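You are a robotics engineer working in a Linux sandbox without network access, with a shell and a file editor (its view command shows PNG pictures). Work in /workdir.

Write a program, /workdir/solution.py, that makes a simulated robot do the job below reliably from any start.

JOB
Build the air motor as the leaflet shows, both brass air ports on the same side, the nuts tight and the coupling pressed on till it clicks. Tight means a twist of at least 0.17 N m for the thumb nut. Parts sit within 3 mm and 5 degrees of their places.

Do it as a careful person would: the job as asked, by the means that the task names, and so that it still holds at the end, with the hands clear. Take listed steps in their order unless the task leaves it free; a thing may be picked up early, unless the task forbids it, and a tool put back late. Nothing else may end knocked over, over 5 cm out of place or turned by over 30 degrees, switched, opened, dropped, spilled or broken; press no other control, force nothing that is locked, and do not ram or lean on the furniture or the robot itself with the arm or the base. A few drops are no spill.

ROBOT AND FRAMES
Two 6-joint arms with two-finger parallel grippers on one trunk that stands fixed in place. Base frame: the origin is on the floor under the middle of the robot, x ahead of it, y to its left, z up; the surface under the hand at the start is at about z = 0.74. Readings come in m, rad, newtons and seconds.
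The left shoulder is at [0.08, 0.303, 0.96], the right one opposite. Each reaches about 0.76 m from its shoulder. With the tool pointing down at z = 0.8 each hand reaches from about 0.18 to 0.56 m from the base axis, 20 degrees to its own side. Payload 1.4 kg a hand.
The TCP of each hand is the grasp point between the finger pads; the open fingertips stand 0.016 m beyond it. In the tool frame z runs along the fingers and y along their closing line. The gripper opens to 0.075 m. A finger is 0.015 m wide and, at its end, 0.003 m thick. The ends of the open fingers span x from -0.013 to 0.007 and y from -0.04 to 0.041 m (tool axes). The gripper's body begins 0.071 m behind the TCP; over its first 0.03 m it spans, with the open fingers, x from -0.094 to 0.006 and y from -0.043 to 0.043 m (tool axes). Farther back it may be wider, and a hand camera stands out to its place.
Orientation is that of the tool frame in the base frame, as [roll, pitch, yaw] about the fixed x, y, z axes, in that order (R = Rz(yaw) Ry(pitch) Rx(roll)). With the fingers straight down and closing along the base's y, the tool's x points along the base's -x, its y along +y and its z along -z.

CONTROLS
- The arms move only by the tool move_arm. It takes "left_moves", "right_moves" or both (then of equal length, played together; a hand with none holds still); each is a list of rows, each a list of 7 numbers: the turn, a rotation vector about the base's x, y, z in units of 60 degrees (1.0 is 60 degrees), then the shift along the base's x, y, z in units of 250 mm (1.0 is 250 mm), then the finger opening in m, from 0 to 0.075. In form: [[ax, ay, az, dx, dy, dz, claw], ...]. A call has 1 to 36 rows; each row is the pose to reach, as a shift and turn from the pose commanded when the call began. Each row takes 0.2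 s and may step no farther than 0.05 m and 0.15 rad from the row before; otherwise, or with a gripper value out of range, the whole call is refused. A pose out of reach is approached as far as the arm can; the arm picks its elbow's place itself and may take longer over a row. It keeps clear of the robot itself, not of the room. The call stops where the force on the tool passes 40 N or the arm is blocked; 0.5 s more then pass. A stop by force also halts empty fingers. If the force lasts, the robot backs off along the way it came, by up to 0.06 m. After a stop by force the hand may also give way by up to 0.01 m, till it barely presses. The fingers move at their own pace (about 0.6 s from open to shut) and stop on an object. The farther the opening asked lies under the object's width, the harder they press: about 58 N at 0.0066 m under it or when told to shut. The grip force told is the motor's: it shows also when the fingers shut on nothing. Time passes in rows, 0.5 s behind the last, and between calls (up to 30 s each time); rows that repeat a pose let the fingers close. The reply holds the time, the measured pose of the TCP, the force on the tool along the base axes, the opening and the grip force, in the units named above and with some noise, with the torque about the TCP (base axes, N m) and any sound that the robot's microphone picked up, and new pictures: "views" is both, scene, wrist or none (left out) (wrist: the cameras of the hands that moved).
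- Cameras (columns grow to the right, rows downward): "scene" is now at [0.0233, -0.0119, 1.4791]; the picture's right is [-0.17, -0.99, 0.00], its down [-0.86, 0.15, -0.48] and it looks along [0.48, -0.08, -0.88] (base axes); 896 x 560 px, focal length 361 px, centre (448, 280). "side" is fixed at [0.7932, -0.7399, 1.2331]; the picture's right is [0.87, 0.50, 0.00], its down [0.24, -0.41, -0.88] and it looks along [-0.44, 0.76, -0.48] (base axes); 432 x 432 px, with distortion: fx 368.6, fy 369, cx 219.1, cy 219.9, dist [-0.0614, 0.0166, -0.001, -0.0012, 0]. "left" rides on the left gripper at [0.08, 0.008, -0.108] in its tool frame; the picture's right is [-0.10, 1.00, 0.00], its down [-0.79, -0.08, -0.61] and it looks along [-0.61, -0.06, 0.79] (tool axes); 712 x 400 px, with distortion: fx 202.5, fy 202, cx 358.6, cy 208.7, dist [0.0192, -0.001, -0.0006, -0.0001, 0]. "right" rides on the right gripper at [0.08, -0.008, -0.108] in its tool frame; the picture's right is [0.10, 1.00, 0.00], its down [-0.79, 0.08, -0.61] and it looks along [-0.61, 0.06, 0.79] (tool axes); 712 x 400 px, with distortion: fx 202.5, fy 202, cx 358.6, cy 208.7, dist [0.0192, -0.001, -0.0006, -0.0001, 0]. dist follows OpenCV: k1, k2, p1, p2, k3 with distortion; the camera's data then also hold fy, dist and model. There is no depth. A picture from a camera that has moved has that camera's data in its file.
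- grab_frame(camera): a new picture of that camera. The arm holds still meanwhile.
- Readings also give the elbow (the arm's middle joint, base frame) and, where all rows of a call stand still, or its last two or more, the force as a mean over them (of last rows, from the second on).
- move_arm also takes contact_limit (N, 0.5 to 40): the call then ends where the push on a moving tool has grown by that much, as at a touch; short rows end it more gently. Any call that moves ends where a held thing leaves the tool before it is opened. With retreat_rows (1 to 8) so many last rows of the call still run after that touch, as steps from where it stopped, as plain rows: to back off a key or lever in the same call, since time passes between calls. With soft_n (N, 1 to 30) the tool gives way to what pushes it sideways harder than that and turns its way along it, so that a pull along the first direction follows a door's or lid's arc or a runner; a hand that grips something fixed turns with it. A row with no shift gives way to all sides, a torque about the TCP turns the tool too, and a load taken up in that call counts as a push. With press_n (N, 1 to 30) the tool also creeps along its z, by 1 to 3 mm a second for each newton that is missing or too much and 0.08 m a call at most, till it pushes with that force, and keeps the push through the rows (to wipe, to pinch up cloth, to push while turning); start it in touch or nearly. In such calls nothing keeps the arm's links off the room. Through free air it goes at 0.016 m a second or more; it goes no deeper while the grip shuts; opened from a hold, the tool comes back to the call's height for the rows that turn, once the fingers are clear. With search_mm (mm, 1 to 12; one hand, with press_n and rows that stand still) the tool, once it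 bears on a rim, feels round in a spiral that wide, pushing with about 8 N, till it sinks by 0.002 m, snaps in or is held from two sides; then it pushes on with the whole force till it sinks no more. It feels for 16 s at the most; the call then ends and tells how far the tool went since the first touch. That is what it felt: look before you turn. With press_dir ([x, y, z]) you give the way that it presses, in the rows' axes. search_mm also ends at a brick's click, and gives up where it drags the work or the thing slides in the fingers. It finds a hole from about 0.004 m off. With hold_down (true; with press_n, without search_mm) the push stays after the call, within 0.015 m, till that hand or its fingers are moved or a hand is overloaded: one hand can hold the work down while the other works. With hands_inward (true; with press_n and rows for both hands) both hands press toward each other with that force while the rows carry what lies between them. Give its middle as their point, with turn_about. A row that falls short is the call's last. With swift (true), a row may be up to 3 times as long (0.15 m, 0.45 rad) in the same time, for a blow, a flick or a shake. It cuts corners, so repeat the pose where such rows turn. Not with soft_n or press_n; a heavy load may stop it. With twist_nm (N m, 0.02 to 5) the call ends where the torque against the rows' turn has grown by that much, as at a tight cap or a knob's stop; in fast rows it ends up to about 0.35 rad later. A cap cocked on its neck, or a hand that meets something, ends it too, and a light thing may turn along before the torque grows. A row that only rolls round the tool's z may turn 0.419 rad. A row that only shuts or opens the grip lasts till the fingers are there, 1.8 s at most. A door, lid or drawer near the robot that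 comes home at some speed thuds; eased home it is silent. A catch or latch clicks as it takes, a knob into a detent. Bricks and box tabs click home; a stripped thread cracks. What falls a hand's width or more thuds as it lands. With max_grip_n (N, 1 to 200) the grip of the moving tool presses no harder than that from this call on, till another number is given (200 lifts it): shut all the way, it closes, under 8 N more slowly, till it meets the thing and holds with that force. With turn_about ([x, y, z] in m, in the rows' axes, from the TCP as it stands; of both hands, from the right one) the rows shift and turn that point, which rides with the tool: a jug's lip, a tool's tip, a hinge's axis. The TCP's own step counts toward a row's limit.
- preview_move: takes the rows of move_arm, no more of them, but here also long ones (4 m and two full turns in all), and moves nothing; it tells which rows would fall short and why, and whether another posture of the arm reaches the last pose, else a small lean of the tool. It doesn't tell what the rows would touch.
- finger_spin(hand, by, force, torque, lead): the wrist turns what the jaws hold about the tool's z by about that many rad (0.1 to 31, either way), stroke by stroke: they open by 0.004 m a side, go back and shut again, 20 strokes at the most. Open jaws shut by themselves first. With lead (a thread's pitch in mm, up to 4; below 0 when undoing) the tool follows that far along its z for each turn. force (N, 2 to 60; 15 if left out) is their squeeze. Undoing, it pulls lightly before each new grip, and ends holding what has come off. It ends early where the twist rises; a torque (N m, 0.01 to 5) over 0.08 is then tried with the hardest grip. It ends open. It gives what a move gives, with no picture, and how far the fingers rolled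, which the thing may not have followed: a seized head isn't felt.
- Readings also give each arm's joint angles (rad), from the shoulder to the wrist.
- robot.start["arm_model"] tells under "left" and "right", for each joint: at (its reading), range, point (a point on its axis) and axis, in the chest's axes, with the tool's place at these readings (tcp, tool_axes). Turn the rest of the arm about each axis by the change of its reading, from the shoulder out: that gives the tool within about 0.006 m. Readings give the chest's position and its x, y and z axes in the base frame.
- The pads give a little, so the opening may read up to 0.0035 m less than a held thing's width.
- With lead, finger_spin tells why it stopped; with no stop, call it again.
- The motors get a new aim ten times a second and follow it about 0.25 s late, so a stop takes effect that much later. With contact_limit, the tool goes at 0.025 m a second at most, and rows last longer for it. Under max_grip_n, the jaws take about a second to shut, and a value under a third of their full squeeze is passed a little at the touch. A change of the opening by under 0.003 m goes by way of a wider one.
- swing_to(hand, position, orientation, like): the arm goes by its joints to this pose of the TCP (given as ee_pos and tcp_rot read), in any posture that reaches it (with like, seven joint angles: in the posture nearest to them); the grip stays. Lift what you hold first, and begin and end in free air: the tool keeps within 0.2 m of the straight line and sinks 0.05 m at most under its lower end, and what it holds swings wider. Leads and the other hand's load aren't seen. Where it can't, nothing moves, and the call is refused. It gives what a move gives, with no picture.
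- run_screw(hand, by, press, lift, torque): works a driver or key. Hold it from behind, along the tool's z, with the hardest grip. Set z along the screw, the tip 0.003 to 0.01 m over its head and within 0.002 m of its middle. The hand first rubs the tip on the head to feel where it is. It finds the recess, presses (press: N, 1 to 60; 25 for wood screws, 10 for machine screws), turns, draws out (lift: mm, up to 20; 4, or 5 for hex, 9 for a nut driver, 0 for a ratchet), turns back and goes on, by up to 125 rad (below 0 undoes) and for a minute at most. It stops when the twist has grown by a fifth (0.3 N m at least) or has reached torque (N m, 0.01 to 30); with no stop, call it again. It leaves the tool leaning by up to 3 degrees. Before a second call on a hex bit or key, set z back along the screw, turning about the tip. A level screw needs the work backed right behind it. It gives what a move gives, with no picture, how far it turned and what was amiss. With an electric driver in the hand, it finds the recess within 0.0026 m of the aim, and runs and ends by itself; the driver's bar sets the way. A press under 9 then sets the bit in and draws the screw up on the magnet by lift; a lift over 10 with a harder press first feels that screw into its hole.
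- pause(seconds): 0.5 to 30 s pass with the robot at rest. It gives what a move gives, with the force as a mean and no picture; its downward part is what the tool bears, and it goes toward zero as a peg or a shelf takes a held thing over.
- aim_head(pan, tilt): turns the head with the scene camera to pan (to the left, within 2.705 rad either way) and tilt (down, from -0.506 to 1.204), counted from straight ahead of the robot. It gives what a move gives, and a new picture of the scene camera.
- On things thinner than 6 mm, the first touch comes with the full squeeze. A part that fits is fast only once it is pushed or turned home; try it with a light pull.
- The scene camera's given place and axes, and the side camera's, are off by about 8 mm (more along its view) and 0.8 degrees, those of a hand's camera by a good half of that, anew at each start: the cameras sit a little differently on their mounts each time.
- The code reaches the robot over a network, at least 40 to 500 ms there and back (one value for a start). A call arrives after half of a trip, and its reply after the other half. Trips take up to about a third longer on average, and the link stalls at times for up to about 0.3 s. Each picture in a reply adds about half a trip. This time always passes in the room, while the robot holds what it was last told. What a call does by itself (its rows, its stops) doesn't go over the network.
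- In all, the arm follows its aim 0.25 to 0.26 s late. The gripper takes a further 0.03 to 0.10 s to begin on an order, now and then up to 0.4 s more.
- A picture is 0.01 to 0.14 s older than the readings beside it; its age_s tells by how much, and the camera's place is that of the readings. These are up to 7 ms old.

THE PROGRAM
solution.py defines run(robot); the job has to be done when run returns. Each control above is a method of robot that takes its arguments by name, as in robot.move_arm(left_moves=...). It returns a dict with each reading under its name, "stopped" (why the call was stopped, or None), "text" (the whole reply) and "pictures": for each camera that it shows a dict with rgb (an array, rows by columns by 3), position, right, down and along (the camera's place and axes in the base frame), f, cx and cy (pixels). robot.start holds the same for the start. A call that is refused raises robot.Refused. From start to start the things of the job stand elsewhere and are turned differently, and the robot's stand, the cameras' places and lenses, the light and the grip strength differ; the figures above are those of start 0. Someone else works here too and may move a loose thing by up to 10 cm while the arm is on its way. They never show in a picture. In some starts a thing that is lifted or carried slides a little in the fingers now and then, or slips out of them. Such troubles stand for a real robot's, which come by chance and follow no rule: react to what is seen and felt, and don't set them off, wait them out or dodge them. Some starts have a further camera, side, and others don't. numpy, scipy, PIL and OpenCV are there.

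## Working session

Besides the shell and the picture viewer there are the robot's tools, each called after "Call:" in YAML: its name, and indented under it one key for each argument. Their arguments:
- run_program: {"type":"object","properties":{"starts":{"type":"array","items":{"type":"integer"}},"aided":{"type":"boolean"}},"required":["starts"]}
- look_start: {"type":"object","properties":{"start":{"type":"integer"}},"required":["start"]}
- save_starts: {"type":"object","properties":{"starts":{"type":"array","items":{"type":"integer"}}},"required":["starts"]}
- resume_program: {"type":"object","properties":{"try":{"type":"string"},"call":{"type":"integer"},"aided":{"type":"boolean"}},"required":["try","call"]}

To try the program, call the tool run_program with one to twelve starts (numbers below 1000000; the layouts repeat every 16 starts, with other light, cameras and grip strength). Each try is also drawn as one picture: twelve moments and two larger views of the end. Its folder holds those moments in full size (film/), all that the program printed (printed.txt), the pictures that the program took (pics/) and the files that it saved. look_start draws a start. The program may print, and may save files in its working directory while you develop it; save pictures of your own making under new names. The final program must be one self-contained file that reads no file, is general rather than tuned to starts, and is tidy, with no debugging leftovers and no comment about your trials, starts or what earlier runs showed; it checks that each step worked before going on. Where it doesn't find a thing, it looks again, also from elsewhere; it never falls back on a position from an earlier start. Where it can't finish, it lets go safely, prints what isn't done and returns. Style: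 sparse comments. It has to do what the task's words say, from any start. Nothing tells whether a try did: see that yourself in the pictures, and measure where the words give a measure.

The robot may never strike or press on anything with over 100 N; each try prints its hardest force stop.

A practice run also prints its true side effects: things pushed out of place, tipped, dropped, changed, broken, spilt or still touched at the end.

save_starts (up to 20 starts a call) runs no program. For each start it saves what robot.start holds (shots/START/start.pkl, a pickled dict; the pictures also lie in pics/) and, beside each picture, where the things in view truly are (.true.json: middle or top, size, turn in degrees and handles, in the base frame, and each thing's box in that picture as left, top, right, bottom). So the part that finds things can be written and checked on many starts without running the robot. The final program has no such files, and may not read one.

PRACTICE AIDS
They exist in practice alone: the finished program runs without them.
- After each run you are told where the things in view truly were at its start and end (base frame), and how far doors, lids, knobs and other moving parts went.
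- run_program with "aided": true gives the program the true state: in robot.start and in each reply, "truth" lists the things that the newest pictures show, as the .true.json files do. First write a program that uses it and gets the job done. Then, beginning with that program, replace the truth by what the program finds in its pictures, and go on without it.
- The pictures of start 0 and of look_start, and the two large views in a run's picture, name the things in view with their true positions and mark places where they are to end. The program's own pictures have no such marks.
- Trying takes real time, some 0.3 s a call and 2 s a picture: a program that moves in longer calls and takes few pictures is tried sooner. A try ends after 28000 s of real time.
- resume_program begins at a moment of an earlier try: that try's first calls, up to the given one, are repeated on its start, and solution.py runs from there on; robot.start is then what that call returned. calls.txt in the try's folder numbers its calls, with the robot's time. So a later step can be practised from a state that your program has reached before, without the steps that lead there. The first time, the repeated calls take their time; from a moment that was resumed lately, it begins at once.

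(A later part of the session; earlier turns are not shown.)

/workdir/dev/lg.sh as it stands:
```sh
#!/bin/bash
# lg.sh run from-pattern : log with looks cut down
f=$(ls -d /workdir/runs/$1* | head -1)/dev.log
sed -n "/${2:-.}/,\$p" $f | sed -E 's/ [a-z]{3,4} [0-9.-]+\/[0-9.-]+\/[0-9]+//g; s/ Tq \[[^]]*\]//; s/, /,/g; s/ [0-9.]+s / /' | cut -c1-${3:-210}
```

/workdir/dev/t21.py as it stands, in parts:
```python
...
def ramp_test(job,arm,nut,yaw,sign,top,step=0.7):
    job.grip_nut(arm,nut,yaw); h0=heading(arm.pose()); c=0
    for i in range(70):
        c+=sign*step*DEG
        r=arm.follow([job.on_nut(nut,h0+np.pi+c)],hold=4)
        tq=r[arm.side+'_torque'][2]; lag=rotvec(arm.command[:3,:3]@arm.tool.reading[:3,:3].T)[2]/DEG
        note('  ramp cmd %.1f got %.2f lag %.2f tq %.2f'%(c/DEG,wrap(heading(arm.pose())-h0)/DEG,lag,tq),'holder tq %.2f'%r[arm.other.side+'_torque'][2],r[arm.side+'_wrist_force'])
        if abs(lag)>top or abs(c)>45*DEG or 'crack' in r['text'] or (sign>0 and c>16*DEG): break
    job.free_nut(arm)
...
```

```bash
cd /workdir && awk '/Mem/{printf "%s ",$3}' w/mem.txt; echo; for s in 0 2 4 5 7 8 11 14 15; do ls -l --time-style=full-iso runs/032_start$s/o0003.jpg runs/032_start$s/ck* runs/032_start$s/printed.txt 2>/dev/null | awk '{print substr($7,1,8),$9}' | sed 's/ runs.*\// /' | sort | tr '\n' ' '; echo; done; cat runs/032_start0/dev.log | cut -c1-200 | head -8
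```

```text
355 357 990 1064 1003 1572 1708 1906 1640 1644 1676 1100 873 645 634 626 623 623 623 629 635 631 635 638 638 639 640 633 629 631 635 635 640 639 636 629 633 633 633 635 
20:15:58 o0003.jpg 20:16:21 printed.txt 
20:15:59 o0003.jpg 20:17:23 ck23.pkl 20:19:44 ck69.pkl 20:21:16 ck101.pkl 20:22:56 ck132.pkl 20:24:03 ck158.pkl 20:31:33 ck234.pkl 20:37:35 ck307.pkl 20:57:45 printed.txt 
20:15:58 o0003.jpg 20:17:39 ck26.pkl 20:19:04 ck50.pkl 20:20:40 ck83.pkl 20:22:23 ck114.pkl 20:23:49 ck141.pkl 20:31:59 ck217.pkl 20:43:17 ck323.pkl 21:04:29 printed.txt 
20:16:26 printed.txt 20:16:59 o0003.jpg 20:18:46 ck25.pkl 
20:16:25 printed.txt 20:16:57 o0003.jpg 20:19:05 ck34.pkl 
20:16:28 printed.txt 20:16:59 o0003.jpg 20:18:32 ck24.pkl 
20:17:08 printed.txt 20:17:31 o0003.jpg 20:19:21 ck32.pkl 
20:15:32 printed.txt 20:15:57 o0003.jpg 20:17:38 ck25.pkl 
20:16:28 printed.txt 20:16:58 o0003.jpg 20:18:45 ck29.pkl 
   0    0.0 /workdir/runs/032_start0
   3    5.7   look h 3.4s plat* 0.92/0.86/0 cyli* 0.96/0.75/0 base* 0.78/0.65/0 bear* 0.82/0.58/0 bear* 0.86/0.53/0 coup* 0.93/0.46/0 nut* 0.96/0.66/0 nut* 0.87/0.63/0 roto* 0.86/0.40/0 vane* 0.83/0.3
   5   19.4   look l 0.9s base 0.89/0.42/11 coup 0.91/0.21/11 nut 0.89/0.73/1 nut 0.86/0.57/0 cyli* 0.86/0.89/5  | dcyl [-3.4, -20.0, -19.1, -5.0, -1.4, -0.5] Ecy[3.5, 5.3, -0.1] z0-40 y-1
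   7   24.1   look l 0.8s plat* 0.85/0.85/4 nut 0.87/0.75/5 base 0.56/0.42/4 vane 0.91/0.64/1 vane 0.94/0.57/0 vane 0.93/0.22/1  | dpla [8.2, -5.3, -0.2, 0.2, -0.2, -0.2] Epl[-3.2, 2.9, -0.0] z0-14 y0
   8   27.9   <move_arm> ['right hand out of reach, approached as far as the arm can: row 10 (row 10: the arm would meet the other arm; short by 0.02 m and 0.035 rad)', 'the right upper arm leant on s
   9   28.8   <move_arm> ['right hand out of reach, approached as far as the arm can: row 1 (row 1: the arm would meet the other arm; short by 0.034 m and 0.052 rad)']
   9   28.8 FAILED Traceback (most recent call last):
  File "solution.py", line 2193, in run
```

```bash
cd /workdir && for s in 2 4; do echo == $s; dev/lg.sh 032_start$s "HOLD" 150 | sed -n '1,/CHECKPOINT/p' | grep -v "look\|closed" ; done; paste <(dev/lg.sh 032_start2 "LOOSEN" 150 | grep -v "look\|closed" | sed -E 's/^ *[0-9]+ +[0-9.]+ +//; s/ramp cmd//; s/holder tq/h/; s/\[ *[-0-9].*//' | awk '/[A-Z<]/||NR%2' | cut -c1-50) <(dev/lg.sh 032_start4 "LOOSEN" 150 | grep -v "look\|closed" | sed -E 's/^ *[0-9]+ +[0-9.]+ +//; s/ramp cmd//; s/holder tq/h/; s/\[ *[-0-9].*//' | awk '/[A-Z<]/||NR%2'| cut -c1-50) | column -t -s$'\t'
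```

```text
== 2
 234  474.1 HOLD [331.1,1.1,795.5] yaw -106.5 lean 120.0
 241  485.1   at grip [-0.3,1.4,1.2]
 253  500.2   at grip [0.6,0.0,0.6]
 260  507.9   stroke 58 height 0.5 read-cmd [2.4,-5.4,10.5] F [-2.6,1.0,3.1] gap 0.0227
 267  518.4   stroke 58 height 0.4 read-cmd [3.3,-5.9,8.9] F [-1.0,2.0,3.6] gap 0.0229
 274  529.6   stroke 57 height 0.2 read-cmd [2.3,-5.1,9.5] F [-1.9,1.5,2.7] gap 0.0225
 281  540.5   stroke 57 height 0.0 read-cmd [2.6,-5.3,9.2] F [-2.0,1.4,3.7] gap 0.0229
 288  551.5   stroke 57 height -0.1 read-cmd [2.0,-6.0,10.4] F [-2.1,0.9,3.9] gap 0.0223
 295  560.7   <move_arm> ['stopped in row 5 (left hand): the torque grew by the amount asked; the commanded pose is now the measured one']
 295  560.7   stroke 27 height -0.2 read-cmd [0.0,0.0,0.0] F [2.5,-0.7,0.0] gap 0.0221
 302  569.2   tight 1.54 0.29 lag -2.02
 303  571.1   tight 0.80 0.41 lag -2.75
 304  573.1   tight 0.52 0.44 lag -3.04
 307  575.1 INSPECT nut True [0.0,-0.1,-1.2] yaw -74.9 lean 0.3
 307  575.1 CHECKPOINT 307 tight
== 4
 217  494.9 HOLD [347.0,3.5,795.5] yaw 80.5 lean 119.9
 219  499.5   MOVED base plate [-1.8,0.5,-1.3,0.2,-0.1,-2.9] 1.26 > 1.17
 224  507.1   at grip [0.8,0.0,-0.2]
 236  523.7   at grip [-0.2,-0.7,-2.2]
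 243  534.2   stroke 58 height 0.5 read-cmd [5.0,7.3,11.9] F [1.3,0.0,6.3] gap 0.0222
 250  545.5   stroke 57 height 0.3 read-cmd [4.8,7.1,12.8] F [1.8,0.2,5.7] gap 0.0225
 257  557.3   stroke 57 height 0.1 read-cmd [4.8,7.2,12.6] F [2.1,0.7,6.4] gap 0.0225
 264  566.6   <move_arm> ['stopped in row 3 (right hand): the torque grew by the amount asked; the commanded pose is now the measured one']
 264  566.6   stroke 5 height 0.1 read-cmd [0.0,0.0,0.0] F [-5.0,-4.3,0.2] gap 0.0231
 271  575.8   tight 1.71 0.15 lag -1.85
 272  577.9   tight 1.37 0.14 lag -2.19
 273  580.0   tight 1.43 0.14 lag -2.14
 274  582.0   tight 1.26 0.14 lag -2.31
 275  584.1   tight 1.43 0.11 lag -2.14
 276  586.2   tight 1.60 0.15 lag -1.96
 277  588.3   tight 1.15 0.12 lag -2.42
 278  590.3   tight 1.03 0.12 lag -2.54
 279  592.4   tight 1.32 0.14 lag -2.25
 280  594.5   tight 1.26 0.13 lag -2.31
 281  596.5   tight 1.03 0.14 lag -2.54
 282  598.6   tight 1.43 0.11 lag -2.14
 283  600.7   tight 1.54 0.13 lag -2.02
 284  602.8   tight 1.03 0.09 lag -2.54
 291  611.6   <move_arm> ['stopped in row 3 (right hand): the torque grew by the amount asked; the commanded pose is now the measured one']
 291  611.6   stroke 3 height 0.0 read-cmd [0.0,0.0,0.0] F [-5.5,-3.7,0.6] gap 0.0229
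 298  621.0   tight 1.71 0.13 lag -1.85
 299  623.1   tight 1.72 0.15 lag -1.85
 300  625.2   tight 1.37 0.16 lag -2.19
 301  627.2   tight 1.49 0.15 lag -2.08
 302  629.3   tight 1.43 0.10 lag -2.13
 303  631.4   tight 1.49 0.16 lag -2.08
 304  633.5   tight 1.60 0.15 lag -1.96
 305  635.6   tight 1.37 0.19 lag -2.19
 306  637.7   tight 1.20 0.18 lag -2.37
 307  639.8   tight 1.49 0.18 lag -2.08
 308  641.9   tight 1.15 0.19 lag -2.42
 309  643.9   tight 1.66 0.17 lag -1.91
 310  646.1   tight 1.20 0.16 lag -2.37
 311  648.2   tight 1.20 0.17 lag -2.37
 312  650.3   tight 1.49 0.16 lag -2.08
 313  652.3   tight 1.20 0.18 lag -2.36
 314  654.4   tight 1.49 0.19 lag -2.08
 315  656.5   tight 1.49 0.19 lag -2.08
 316  658.5   tight 1.15 0.19 lag -2.42
 317  660.6   tight 1.37 0.18 lag -2.19
 318  662.7   tight 1.09 0.27 lag -2.48
 319  664.8   tight 0.34 0.35 lag -3.23
 320  666.9   tight 0.11 0.39 lag -3.46
 323  669.0 INSPECT nut True [-0.0,-0.0,-0.4] yaw -105.0 lean 0.6
 323  669.0 CHECKPOINT 323 tightbash: column: command not found
```

```bash
cd /workdir; ls; wc -l src/*; cat dev/mk.sh; cat dev/full.py; cat dev/t21.py
```

```text
__pycache__
dev
pics
runs
shots
solution.py
src
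src_old0
src_old1
start0
w
   176 src/a_geom.py
   220 src/b_shapes.py
   218 src/c_vision.py
   115 src/d_filter.py
   212 src/e_scene.py
    90 src/e_sweep.py
   212 src/f_arm.py
    80 src/g_grasp.py
   163 src/h_bench.py
   177 src/i_hands.py
   399 src/j_job.py
    17 src/k_run.py
  2079 total
#!/bin/bash
# usage: mk.sh experiment.py [resume] [upto] [tries]
cd /workdir; for f in src/[a-j]*.py dev/util.py dev/hook.py "$1"; do cat $f; echo; echo; done > solution.py
echo "RESUME='${2}' or None; UPTO=${3:-None}; TRIES=${4:-3}" >> solution.py
python3 -m py_compile solution.py && echo built
import traceback
def run(robot):
    start=int(os.getcwd().split('start')[-1]) if 'start' in os.getcwd() else -1
    job=begin(robot,RESUME)
    try:
        if not RESUME:
            job.done=0; job.survey(); job.choose_site(); checkpoint(job,'survey')
            for t in job.scene.things: note('   ',t.name,show(t.pose()),'port %.0f'%t.port,err(t))
        for name,step in list(job.steps())[job.done:UPTO]:
            note('STEP',name)
            job.attempt(step); job.done+=1; checkpoint(job,'after '+name)
        job.clear_hands(); note('DONE'); print('DONE')
    except Exception as e:
        note('FAILED',traceback.format_exc()); print('FAILED at',job.done,repr(e))
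import traceback
def ramp_test(job,arm,nut,yaw,sign,top,step=0.7):
    job.grip_nut(arm,nut,yaw); h0=heading(arm.pose()); c=0
    for i in range(70):
        c+=sign*step*DEG
        r=arm.follow([job.on_nut(nut,h0+np.pi+c)],hold=4)
        tq=r[arm.side+'_torque'][2]; lag=rotvec(arm.command[:3,:3]@arm.tool.reading[:3,:3].T)[2]/DEG
        note('  ramp cmd %.1f got %.2f lag %.2f tq %.2f'%(c/DEG,wrap(heading(arm.pose())-h0)/DEG,lag,tq),'holder tq %.2f'%r[arm.other.side+'_torque'][2],r[arm.side+'_wrist_force'])
        if abs(lag)>top or abs(c)>45*DEG or 'crack' in r['text'] or (sign>0 and c>16*DEG): break
    job.free_nut(arm)
def run(robot):
    start=int(os.getcwd().split('start')[-1]) if 'start' in os.getcwd() else -1
    job=begin(robot,RESUME); note(os.getcwd())
    try:
        job.done=0; job.survey(); job.choose_site(); checkpoint(job,'survey')
        for t in job.scene.things: note('   ',t.name,show(t.pose()),'port %.0f'%t.port,err(t))
        if start not in (0,2,4,-1): return
        stud=32 if start==2 else -32
        for step in (job.place_base,job.fit_cylinder,job.fit_plate,lambda:job.start_nut(stud),lambda:job.run_nut_down(stud)):
            job.attempt(step); checkpoint(job)
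        ch=job.clear_hands; job.clear_hands=lambda:0
        job.tighten(stud); del job.clear_hands; checkpoint(job,'tight')
        nut,arm=job.nut_on(stud)
        middle = wrap(heading(arm.other.pose()) + np.pi / 2, np.pi) + np.sign(SHOULDER[arm.side][1]) * 33 * DEG
        note('LOOSEN'); ramp_test(job,arm,nut,middle,1,9,0.5)
        note('TIGHTEN'); ramp_test(job,arm,nut,middle+29*DEG,-1,14)
        note('TIGHTEN'); ramp_test(job,arm,nut,middle+29*DEG,-1,14)
        note('LOOSEN'); ramp_test(job,arm,nut,middle,1,14)
        job.clear_hands(); note('DONE'); print('DONE')
    except Exception as e:
        note('FAILED',traceback.format_exc()); print('FAILED',repr(e))
```

```bash
cd /workdir; for s in 2 4; do echo == $s; grep -nE "LOOSEN|TIGHTEN|ramp|crack|heard|pull" runs/032_start$s/dev.log | cut -c1-170 | tail -90; done
```

```text
== 2
290: 416  740.5 TIGHTEN
293: 421  747.0   ramp cmd -0.7 got -0.11 lag -0.58 tq 0.07 holder tq -0.06 [-0.7, 0.5, 0.1]
294: 422  748.6   ramp cmd -1.4 got -0.29 lag -1.10 tq 0.14 holder tq -0.07 [-0.7, -1.2, -0.4]
295: 423  750.2   ramp cmd -2.1 got -0.81 lag -1.29 tq 0.17 holder tq -0.08 [-2.7, 0.0, -1.2]
296: 424  751.8   ramp cmd -2.8 got -1.49 lag -1.30 tq 0.17 holder tq -0.02 [-1.6, 0.5, -1.0]
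297: 425  753.3   ramp cmd -3.5 got -2.42 lag -1.08 tq 0.19 holder tq -0.09 [-2.6, 0.8, 0.4]
298: 426  754.9   ramp cmd -4.2 got -2.82 lag -1.38 tq 0.29 holder tq -0.15 [-5.7, 3.1, 0.2]
299: 427  756.4   ramp cmd -4.9 got -3.61 lag -1.27 tq 0.16 holder tq -0.05 [-2.8, 0.7, 0.6]
300: 428  758.0   ramp cmd -5.6 got -4.30 lag -1.28 tq 0.15 holder tq -0.08 [-2.5, 1.2, -0.2]
301: 429  759.6   ramp cmd -6.3 got -5.11 lag -1.18 tq 0.17 holder tq -0.10 [-1.9, 0.3, 0.0]
302: 430  761.1   ramp cmd -7.0 got -5.79 lag -1.19 tq 0.17 holder tq -0.11 [-1.4, 0.3, 0.2]
303: 431  762.7   ramp cmd -7.7 got -6.08 lag -1.60 tq 0.18 holder tq -0.10 [-2.0, 0.5, 0.5]
304: 432  764.3   ramp cmd -8.4 got -6.82 lag -1.56 tq 0.18 holder tq -0.07 [-2.4, 0.3, -0.7]
305: 433  765.8   ramp cmd -9.1 got -7.56 lag -1.51 tq 0.18 holder tq -0.13 [-1.7, 0.6, -0.2]
306: 434  767.4   ramp cmd -9.8 got -8.31 lag -1.46 tq 0.15 holder tq -0.09 [-2.2, 0.5, 0.8]
307: 435  769.0   ramp cmd -10.5 got -8.88 lag -1.59 tq 0.20 holder tq -0.07 [-2.0, 1.0, 0.1]
308: 436  770.5   ramp cmd -11.2 got -9.86 lag -1.32 tq 0.15 holder tq -0.10 [1.6, -1.1, -0.1]
309: 437  772.1   ramp cmd -11.9 got -10.38 lag -1.50 tq 0.23 holder tq -0.11 [0.9, -1.9, 0.5]
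310: 438  773.7   ramp cmd -12.6 got -11.23 lag -1.34 tq 0.16 holder tq -0.07 [0.6, -0.4, -0.4]
311: 439  775.3   ramp cmd -13.3 got -11.52 lag -1.75 tq 0.23 holder tq -0.13 [1.4, -1.8, 0.3]
312: 440  776.8   ramp cmd -14.0 got -12.09 lag -1.87 tq 0.24 holder tq -0.18 [1.7, -1.0, 0.4]
313: 441  778.4   ramp cmd -14.7 got -12.90 lag -1.77 tq 0.27 holder tq -0.17 [0.5, -1.5, 0.4]
314: 442  780.0   ramp cmd -15.4 got -13.07 lag -2.30 tq 0.32 holder tq -0.22 [1.4, -2.2, 0.1]
315: 443  781.5   ramp cmd -16.1 got -13.30 lag -2.77 tq 0.39 holder tq -0.22 [-2.0, 0.2, 0.0]
316: 444  783.2   ramp cmd -16.8 got -13.53 lag -3.24 tq 0.46 holder tq -0.29 [-2.2, 0.4, 0.1]
317: 445  784.8   ramp cmd -17.5 got -14.09 lag -3.37 tq 0.53 holder tq -0.34 [-4.1, 0.0, -0.5]
318: 446  786.4   ramp cmd -18.2 got -14.26 lag -3.89 tq 0.56 holder tq -0.38 [-0.5, 0.0, 0.8]
319: 447  788.0   ramp cmd -18.9 got -14.89 lag -3.96 tq 0.60 holder tq -0.38 [-2.1, -0.8, 0.7]
320: 448  789.5   ramp cmd -19.6 got -15.28 lag -4.26 tq 0.66 holder tq -0.39 [-1.3, -0.2, 0.7]
321: 449  791.1   ramp cmd -20.3 got -15.86 lag -4.39 tq 0.66 holder tq -0.43 [-1.8, 0.1, -0.3]
322: 450  792.7   ramp cmd -21.0 got -16.21 lag -4.74 tq 0.69 holder tq -0.44 [-1.2, -0.4, -0.1]
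323: 451  794.2   ramp cmd -21.7 got -16.61 lag -5.04 tq 0.74 holder tq -0.55 [0.1, -1.1, -0.2]
324: 452  795.8   ramp cmd -22.4 got -17.18 lag -5.16 tq 0.73 holder tq -0.48 [-2.6, -0.5, -0.2]
325: 453  797.4   ramp cmd -23.1 got -17.58 lag -5.46 tq 0.79 holder tq -0.54 [-1.5, -0.5, -0.7]
326: 454  798.9   ramp cmd -23.8 got -18.10 lag -5.64 tq 0.80 holder tq -0.57 [-0.1, -0.3, -0.5]
327: 455  800.5   ramp cmd -24.5 got -18.67 lag -5.77 tq 0.79 holder tq -0.59 [0.1, -1.3, 0.2]
328: 456  802.1   ramp cmd -25.2 got -19.41 lag -5.72 tq 0.81 holder tq -0.59 [-1.9, 0.2, 0.3]
329: 457  803.6   ramp cmd -25.9 got -20.38 lag -5.44 tq 0.78 holder tq -0.59 [0.1, 0.0, 0.6]
330: 458  805.2   ramp cmd -26.6 got -20.96 lag -5.57 tq 0.79 holder tq -0.55 [1.4, -2.5, 1.7]
331: 459  806.8   ramp cmd -27.3 got -21.75 lag -5.46 tq 0.71 holder tq -0.53 [-1.0, -0.2, 0.6]
332: 460  808.3   ramp cmd -28.0 got -22.40 lag -5.53 tq 0.74 holder tq -0.54 [1.5, -1.3, 0.3]
333: 461  809.9   ramp cmd -28.7 got -23.59 lag -5.03 tq 0.72 holder tq -0.50 [2.1, -0.9, 0.3]
334: 462  811.5   ramp cmd -29.4 got -24.00 lag -5.32 tq 0.77 holder tq -0.52 [1.3, -2.2, 1.4]
335: 463  813.0   ramp cmd -30.1 got -25.15 lag -4.87 tq 0.68 holder tq -0.54 [1.3, -1.4, 0.0]
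336: 464  814.6   ramp cmd -30.8 got -25.95 lag -4.78 tq 0.69 holder tq -0.51 [-2.4, 0.9, -0.1]
337: 465  816.2   ramp cmd -31.5 got -26.75 lag -4.67 tq 0.64 holder tq -0.51 [-0.8, -0.6, 0.9]
338: 466  817.8   ramp cmd -32.2 got -27.78 lag -4.34 tq 0.64 holder tq -0.50 [0.0, -1.9, -0.1]
339: 467  819.3   ramp cmd -32.9 got -28.42 lag -4.41 tq 0.63 holder tq -0.49 [-1.0, -1.0, 0.0]
340: 468  820.9   ramp cmd -33.6 got -29.11 lag -4.42 tq 0.60 holder tq -0.46 [-0.8, -0.3, -0.1]
341: 469  822.5   ramp cmd -34.3 got -30.21 lag -4.03 tq 0.54 holder tq -0.43 [-1.2, 0.5, -0.2]
342: 470  824.0   ramp cmd -35.0 got -30.73 lag -4.21 tq 0.59 holder tq -0.49 [-0.2, -0.2, 0.4]
343: 471  825.6   ramp cmd -35.7 got -31.60 lag -4.05 tq 0.51 holder tq -0.42 [0.1, -2.0, 0.0]
344: 472  827.2   ramp cmd -36.4 got -32.68 lag -3.66 tq 0.50 holder tq -0.43 [-0.3, -1.1, 1.0]
345: 473  828.8   ramp cmd -37.1 got -33.49 lag -3.56 tq 0.49 holder tq -0.44 [1.0, -1.7, 0.0]
346: 474  830.4   ramp cmd -37.8 got -34.23 lag -3.51 tq 0.46 holder tq -0.37 [-1.0, 0.0, 0.2]
347: 475  831.9   ramp cmd -38.5 got -35.43 lag -3.02 tq 0.42 holder tq -0.36 [-1.0, 0.9, 0.1]
348: 476  833.5   ramp cmd -39.2 got -36.01 lag -3.13 tq 0.38 holder tq -0.37 [1.1, -1.3, 0.6]
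349: 477  835.1   ramp cmd -39.9 got -37.21 lag -2.64 tq 0.34 holder tq -0.33 [-1.4, 0.4, -0.2]
350: 478  836.6   ramp cmd -40.6 got -38.01 lag -2.54 tq 0.30 holder tq -0.31 [-1.9, 0.8, 0.3]
351: 479  838.2   ramp cmd -41.3 got -38.94 lag -2.31 tq 0.32 holder tq -0.32 [0.0, -0.2, 0.3]
352: 480  839.8   ramp cmd -42.0 got -39.51 lag -2.44 tq 0.33 holder tq -0.27 [-0.3, -0.8, 0.2]
353: 481  841.4   ramp cmd -42.7 got -40.09 lag -2.56 tq 0.33 holder tq -0.30 [0.1, 0.0, -0.3]
354: 482  843.0   ramp cmd -43.4 got -41.00 lag -2.35 tq 0.29 holder tq -0.27 [-1.8, 0.8, -0.2]
355: 483  844.6   ramp cmd -44.1 got -41.63 lag -2.42 tq 0.33 holder tq -0.23 [-1.1, 0.0, 1.0]
356: 484  846.2   ramp cmd -44.8 got -42.15 lag -2.60 tq 0.38 holder tq -0.26 [-1.2, 0.6, 0.5]
357: 485  847.8   ramp cmd -45.5 got -42.72 lag -2.74 tq 0.34 holder tq -0.30 [-1.2, 0.9, 0.5]
358: 487  849.7 LOOSEN
361: 492  855.9   ramp cmd 0.7 got 0.01 lag 0.74 tq -0.03 holder tq -0.11 [0.8, -2.1, -0.5]
362: 493  857.5   ramp cmd 1.4 got 0.41 lag 1.04 tq -0.15 holder tq -0.07 [1.4, -1.6, 0.7]
363: 494  859.0   ramp cmd 2.1 got 0.58 lag 1.56 tq -0.21 holder tq 0.02 [0.2, -1.4, 0.2]
364: 495  860.6   ramp cmd 2.8 got 0.86 lag 1.98 tq -0.29 holder tq 0.04 [1.4, -1.8, -0.1]
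365: 496  862.2   ramp cmd 3.5 got 1.20 lag 2.34 tq -0.31 holder tq 0.14 [1.8, -1.7, 0.6]
366: 497  863.8   ramp cmd 4.2 got 1.36 lag 2.86 tq -0.42 holder tq 0.20 [1.0, -0.8, -0.5]
367: 498  865.4   ramp cmd 4.9 got 1.48 lag 3.44 tq -0.52 holder tq 0.23 [0.7, -0.1, 0.4]
368: 499  866.9   ramp cmd 5.6 got 1.99 lag 3.63 tq -0.56 holder tq 0.30 [1.3, -1.8, -0.5]
369: 500  868.5   ramp cmd 6.3 got 2.16 lag 4.15 tq -0.55 holder tq 0.31 [0.2, -0.7, -0.1]
370: 501  870.1   ramp cmd 7.0 got 2.82 lag 4.21 tq -0.59 holder tq 0.37 [0.7, 0.1, 1.3]
371: 502  871.6   ramp cmd 7.7 got 3.50 lag 4.22 tq -0.61 holder tq 0.39 [2.1, -0.9, 0.8]
372: 503  873.3   ramp cmd 8.4 got 4.30 lag 4.12 tq -0.61 holder tq 0.39 [2.0, -2.5, 0.1]
373: 504  874.8   ramp cmd 9.1 got 4.59 lag 4.52 tq -0.62 holder tq 0.38 [0.2, -0.3, 0.5]
374: 505  876.4   ramp cmd 9.8 got 5.51 lag 4.30 tq -0.56 holder tq 0.38 [1.0, -0.9, 1.0]
375: 506  878.0   ramp cmd 10.5 got 6.60 lag 3.91 tq -0.58 holder tq 0.38 [0.9, -0.6, 0.7]
376: 507  879.6   ramp cmd 11.2 got 7.13 lag 4.09 tq -0.51 holder tq 0.38 [0.5, -0.6, 0.8]
377: 508  881.1   ramp cmd 11.9 got 8.00 lag 3.92 tq -0.53 holder tq 0.38 [1.3, -0.3, 0.6]
378: 509  882.7   ramp cmd 12.6 got 9.32 lag 3.31 tq -0.46 holder tq 0.37 [-0.2, 0.4, 0.4]
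379: 510  884.3   ramp cmd 13.3 got 9.84 lag 3.49 tq -0.48 holder tq 0.34 [0.1, -0.1, -0.1]
380: 511  885.8   ramp cmd 14.0 got 10.53 lag 3.50 tq -0.40 holder tq 0.32 [1.8, -0.9, 0.3]
381: 512  887.5   ramp cmd 14.7 got 11.22 lag 3.50 tq -0.46 holder tq 0.32 [-0.3, -0.3, 1.1]
382: 513  889.3   ramp cmd 15.4 got 12.03 lag 3.40 tq -0.41 holder tq 0.33 [-0.2, -0.8, 0.8]
383: 514  890.8   ramp cmd 16.1 got 12.96 lag 3.17 tq -0.41 holder tq 0.27 [0.0, -0.6, 1.0]
== 4
313: 432  847.1 TIGHTEN
316: 437  854.6   ramp cmd -0.7 got 0.00 lag -0.70 tq -0.04 holder tq -0.04 [0.5, 0.3, -0.5]
317: 438  856.3   ramp cmd -1.4 got -0.11 lag -1.29 tq 0.06 holder tq -0.05 [2.1, 1.3, 0.2]
318: 439  858.0   ramp cmd -2.1 got -0.28 lag -1.82 tq 0.13 holder tq -0.16 [1.6, 0.5, 0.7]
319: 440  859.6   ramp cmd -2.8 got -0.51 lag -2.29 tq 0.24 holder tq -0.18 [3.9, 1.7, 0.4]
320: 441  861.3   ramp cmd -3.5 got -0.80 lag -2.70 tq 0.28 holder tq -0.17 [3.1, 1.0, 0.3]
321: 442  863.0   ramp cmd -4.2 got -1.09 lag -3.11 tq 0.31 holder tq -0.28 [0.8, 0.4, 0.1]
322: 443  864.6   ramp cmd -4.9 got -1.43 lag -3.47 tq 0.42 holder tq -0.29 [3.4, 0.8, -0.4]
323: 444  866.4   ramp cmd -5.6 got -1.72 lag -3.88 tq 0.49 holder tq -0.40 [3.4, 0.0, -1.3]
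324: 445  868.0   ramp cmd -6.3 got -2.34 lag -3.95 tq 0.49 holder tq -0.34 [3.0, 0.6, -0.1]
325: 446  869.7   ramp cmd -7.0 got -3.03 lag -3.97 tq 0.49 holder tq -0.39 [1.7, 1.1, -0.8]
326: 447  871.4   ramp cmd -7.7 got -4.00 lag -3.69 tq 0.42 holder tq -0.35 [0.7, 0.6, 0.0]
327: 448  873.1   ramp cmd -8.4 got -4.52 lag -3.88 tq 0.45 holder tq -0.32 [2.3, 1.2, 0.7]
328: 449  874.7   ramp cmd -9.1 got -5.61 lag -3.49 tq 0.43 holder tq -0.31 [2.0, 0.9, 0.5]
329: 450  876.4   ramp cmd -9.8 got -6.12 lag -3.68 tq 0.41 holder tq -0.35 [0.4, 0.1, 0.4]
330: 451  878.1   ramp cmd -10.5 got -6.81 lag -3.69 tq 0.44 holder tq -0.32 [3.3, 2.0, 1.5]
331: 452  879.8   ramp cmd -11.2 got -7.84 lag -3.36 tq 0.38 holder tq -0.26 [2.4, 0.9, 0.8]
332: 453  881.4   ramp cmd -11.9 got -8.47 lag -3.43 tq 0.34 holder tq -0.26 [2.5, 1.7, 0.8]
333: 454  883.1   ramp cmd -12.6 got -9.61 lag -2.99 tq 0.33 holder tq -0.23 [1.7, 0.2, -0.5]
334: 455  884.8   ramp cmd -13.3 got -10.19 lag -3.11 tq 0.36 holder tq -0.24 [1.4, 0.4, 0.3]
335: 456  886.4   ramp cmd -14.0 got -10.81 lag -3.18 tq 0.35 holder tq -0.27 [1.7, 1.0, 0.1]
336: 457  888.1   ramp cmd -14.7 got -11.90 lag -2.80 tq 0.27 holder tq -0.24 [1.3, 0.6, 0.8]
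337: 458  889.8   ramp cmd -15.4 got -12.08 lag -3.33 tq 0.32 holder tq -0.22 [1.4, 1.0, 0.9]
338: 459  891.4   ramp cmd -16.1 got -12.59 lag -3.51 tq 0.45 holder tq -0.31 [1.3, 1.2, 0.5]
339: 460  893.1   ramp cmd -16.8 got -13.10 lag -3.69 tq 0.47 holder tq -0.36 [1.3, 0.5, -0.1]
340: 461  894.8   ramp cmd -17.5 got -13.28 lag -4.22 tq 0.52 holder tq -0.35 [1.6, 0.5, -0.2]
341: 462  896.5   ramp cmd -18.2 got -13.85 lag -4.35 tq 0.57 holder tq -0.39 [2.8, 0.8, 1.5]
342: 463  898.2   ramp cmd -18.9 got -13.96 lag -4.94 tq 0.55 holder tq -0.45 [1.4, 0.6, 0.2]
343: 464  899.9   ramp cmd -19.6 got -14.59 lag -5.01 tq 0.66 holder tq -0.48 [2.8, 1.1, 0.4]
344: 465  901.5   ramp cmd -20.3 got -15.11 lag -5.19 tq 0.70 holder tq -0.56 [1.7, -0.6, -0.5]
345: 466  903.2   ramp cmd -21.0 got -15.62 lag -5.38 tq 0.70 holder tq -0.58 [2.5, 0.2, 1.2]
346: 467  904.9   ramp cmd -21.7 got -16.08 lag -5.62 tq 0.71 holder tq -0.56 [2.0, 0.2, -0.2]
347: 468  906.5   ramp cmd -22.4 got -16.71 lag -5.69 tq 0.74 holder tq -0.60 [1.7, 0.6, 0.6]
348: 469  908.2   ramp cmd -23.1 got -17.00 lag -6.10 tq 0.74 holder tq -0.63 [1.2, -0.2, 0.0]
349: 470  909.9   ramp cmd -23.8 got -17.51 lag -6.29 tq 0.82 holder tq -0.65 [0.8, 1.0, 0.6]
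350: 471  911.6   ramp cmd -24.5 got -18.31 lag -6.19 tq 0.81 holder tq -0.66 [-0.3, 0.0, -0.9]
351: 472  913.2   ramp cmd -25.2 got -18.66 lag -6.54 tq 0.85 holder tq -0.67 [2.3, 0.3, 0.7]
352: 473  914.9   ramp cmd -25.9 got -19.40 lag -6.50 tq 0.82 holder tq -0.71 [1.0, -0.3, 1.2]
353: 474  916.6   ramp cmd -26.6 got -19.81 lag -6.80 tq 0.93 holder tq -0.70 [0.5, -0.5, -0.5]
354: 475  918.3   ramp cmd -27.3 got -20.89 lag -6.41 tq 0.84 holder tq -0.69 [0.8, -0.7, -0.3]
355: 476  920.0   ramp cmd -28.0 got -21.69 lag -6.31 tq 0.84 holder tq -0.66 [0.8, -0.4, -0.2]
356: 477  921.6   ramp cmd -28.7 got -22.50 lag -6.21 tq 0.79 holder tq -0.66 [0.0, -1.4, 0.0]
357: 478  923.3   ramp cmd -29.4 got -23.36 lag -6.05 tq 0.75 holder tq -0.64 [0.6, -0.7, 0.1]
358: 479  925.1   ramp cmd -30.1 got -24.27 lag -5.83 tq 0.77 holder tq -0.63 [1.6, -0.6, 1.1]
359: 480  926.7   ramp cmd -30.8 got -24.67 lag -6.13 tq 0.77 holder tq -0.62 [-1.4, -2.2, 0.2]
360: 481  928.4   ramp cmd -31.5 got -25.71 lag -5.80 tq 0.73 holder tq -0.62 [1.4, 0.4, 0.8]
361: 482  930.1   ramp cmd -32.2 got -26.62 lag -5.58 tq 0.71 holder tq -0.64 [1.3, 0.9, 0.3]
362: 483  931.8   ramp cmd -32.9 got -27.37 lag -5.54 tq 0.75 holder tq -0.58 [1.5, -0.1, -0.1]
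363: 484  933.4   ramp cmd -33.6 got -29.09 lag -4.52 tq 0.47 holder tq -0.43 [1.4, -0.8, -0.8]
364: 485  935.1   ramp cmd -34.3 got -31.09 lag -3.21 tq 0.33 holder tq -0.32 [1.6, -0.6, 0.5]
365: 486  936.8   ramp cmd -35.0 got -32.29 lag -2.71 tq 0.25 holder tq -0.29 [0.9, 0.3, 0.7]
366: 487  938.4   ramp cmd -35.7 got -32.70 lag -3.01 tq 0.33 holder tq -0.29 [-1.1, -2.3, 0.9]
367: 488  940.1   ramp cmd -36.4 got -33.15 lag -3.25 tq 0.36 holder tq -0.29 [0.1, -0.2, 0.1]
368: 489  941.8   ramp cmd -37.1 got -34.01 lag -3.09 tq 0.36 holder tq -0.29 [0.6, -0.5, 0.1]
369: 490  943.5   ramp cmd -37.8 got -34.30 lag -3.51 tq 0.39 holder tq -0.30 [2.0, -0.8, 0.9]
370: 491  945.2   ramp cmd -38.5 got -34.99 lag -3.52 tq 0.42 holder tq -0.36 [1.2, -1.0, 0.3]
371: 492  946.8   ramp cmd -39.2 got -35.50 lag -3.70 tq 0.43 holder tq -0.35 [1.3, -0.5, -0.4]
372: 493  948.5   ramp cmd -39.9 got -36.08 lag -3.83 tq 0.44 holder tq -0.37 [0.8, -0.2, 0.3]
373: 494  950.2   ramp cmd -40.6 got -37.34 lag -3.27 tq 0.41 holder tq -0.37 [1.4, 0.2, 0.4]
374: 495  951.9   ramp cmd -41.3 got -37.51 lag -3.80 tq 0.38 holder tq -0.37 [1.4, -0.8, 0.4]
375: 496  953.5   ramp cmd -42.0 got -38.42 lag -3.58 tq 0.43 holder tq -0.43 [2.0, 0.3, 1.1]
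376: 497  955.2   ramp cmd -42.7 got -38.77 lag -3.94 tq 0.48 holder tq -0.41 [0.2, -0.7, -0.2]
377: 498  956.9   ramp cmd -43.4 got -39.23 lag -4.18 tq 0.56 holder tq -0.40 [1.7, -0.6, 0.2]
378: 499  958.6   ramp cmd -44.1 got -40.20 lag -3.91 tq 0.45 holder tq -0.37 [1.6, -1.4, 0.9]
379: 500  960.2   ramp cmd -44.8 got -40.60 lag -4.20 tq 0.48 holder tq -0.42 [0.7, -0.9, -0.4]
380: 501  961.9   ramp cmd -45.5 got -41.18 lag -4.33 tq 0.54 holder tq -0.42 [1.0, -1.3, 0.5]
381: 503  964.0 LOOSEN
384: 508  970.8   ramp cmd 0.7 got 0.23 lag 0.47 tq -0.09 holder tq -0.01 [0.3, 1.1, 0.4]
385: 509  972.5   ramp cmd 1.4 got 0.35 lag 1.05 tq -0.15 holder tq 0.02 [1.7, 1.9, 0.0]
386: 510  974.1   ramp cmd 2.1 got 0.63 lag 1.47 tq -0.28 holder tq 0.09 [-1.1, 0.9, -0.1]
387: 511  975.8   ramp cmd 2.8 got 0.75 lag 2.05 tq -0.33 holder tq 0.12 [-1.8, -0.3, 0.1]
388: 512  977.5   ramp cmd 3.5 got 1.15 lag 2.35 tq -0.50 holder tq 0.28 [-1.3, 0.1, 0.9]
389: 513  979.1   ramp cmd 4.2 got 1.32 lag 2.88 tq -0.51 holder tq 0.29 [-2.1, -0.9, -0.3]
390: 514  980.8   ramp cmd 4.9 got 1.95 lag 2.95 tq -0.55 holder tq 0.37 [-1.5, -0.4, 0.8]
391: 515  982.5   ramp cmd 5.6 got 2.12 lag 3.47 tq -0.61 holder tq 0.37 [0.6, 1.2, 1.1]
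392: 516  984.2   ramp cmd 6.3 got 2.93 lag 3.37 tq -0.66 holder tq 0.40 [-1.0, -1.0, 0.0]
393: 517  985.9   ramp cmd 7.0 got 3.33 lag 3.67 tq -0.57 holder tq 0.41 [-0.6, 0.2, 0.0]
394: 518  987.6   ramp cmd 7.7 got 4.30 lag 3.39 tq -0.59 holder tq 0.38 [-2.5, -2.2, 0.1]
395: 519  989.2   ramp cmd 8.4 got 5.28 lag 3.12 tq -0.58 holder tq 0.42 [-0.9, -0.6, -0.4]
396: 520  990.9   ramp cmd 9.1 got 5.91 lag 3.19 tq -0.57 holder tq 0.36 [-1.6, 0.1, 1.4]
397: 521  992.6   ramp cmd 9.8 got 6.72 lag 3.08 tq -0.56 holder tq 0.34 [-2.3, -2.4, -0.8]
398: 522  994.3   ramp cmd 10.5 got 7.63 lag 2.87 tq -0.51 holder tq 0.38 [-1.4, -1.6, -0.1]
399: 523  996.1   ramp cmd 11.2 got 9.36 lag 1.85 tq -0.29 holder tq 0.26 [-5.4, -4.8, 0.6]
400: 524  997.8   ramp cmd 11.9 got 9.64 lag 2.26 tq -0.37 holder tq 0.22 [-1.1, -0.8, 0.1]
401: 525  999.5   ramp cmd 12.6 got 10.85 lag 1.76 tq -0.28 holder tq 0.18 [-0.6, -1.7, -0.3]
402: 526 1001.1   ramp cmd 13.3 got 11.42 lag 1.88 tq -0.32 holder tq 0.18 [-1.4, -2.0, -0.2]
403: 527 1002.8   ramp cmd 14.0 got 11.94 lag 2.07 tq -0.31 holder tq 0.19 [-1.8, -0.8, 0.1]
404: 528 1004.5   ramp cmd 14.7 got 12.74 lag 1.96 tq -0.34 holder tq 0.21 [-0.6, -1.8, 0.7]
405: 529 1006.1   ramp cmd 15.4 got 12.97 lag 2.43 tq -0.35 holder tq 0.24 [-0.6, -0.5, 0.6]
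406: 530 1008.0   ramp cmd 16.1 got 13.37 lag 2.73 tq -0.44 holder tq 0.31 [-0.6, -1.3, 0.4]
```

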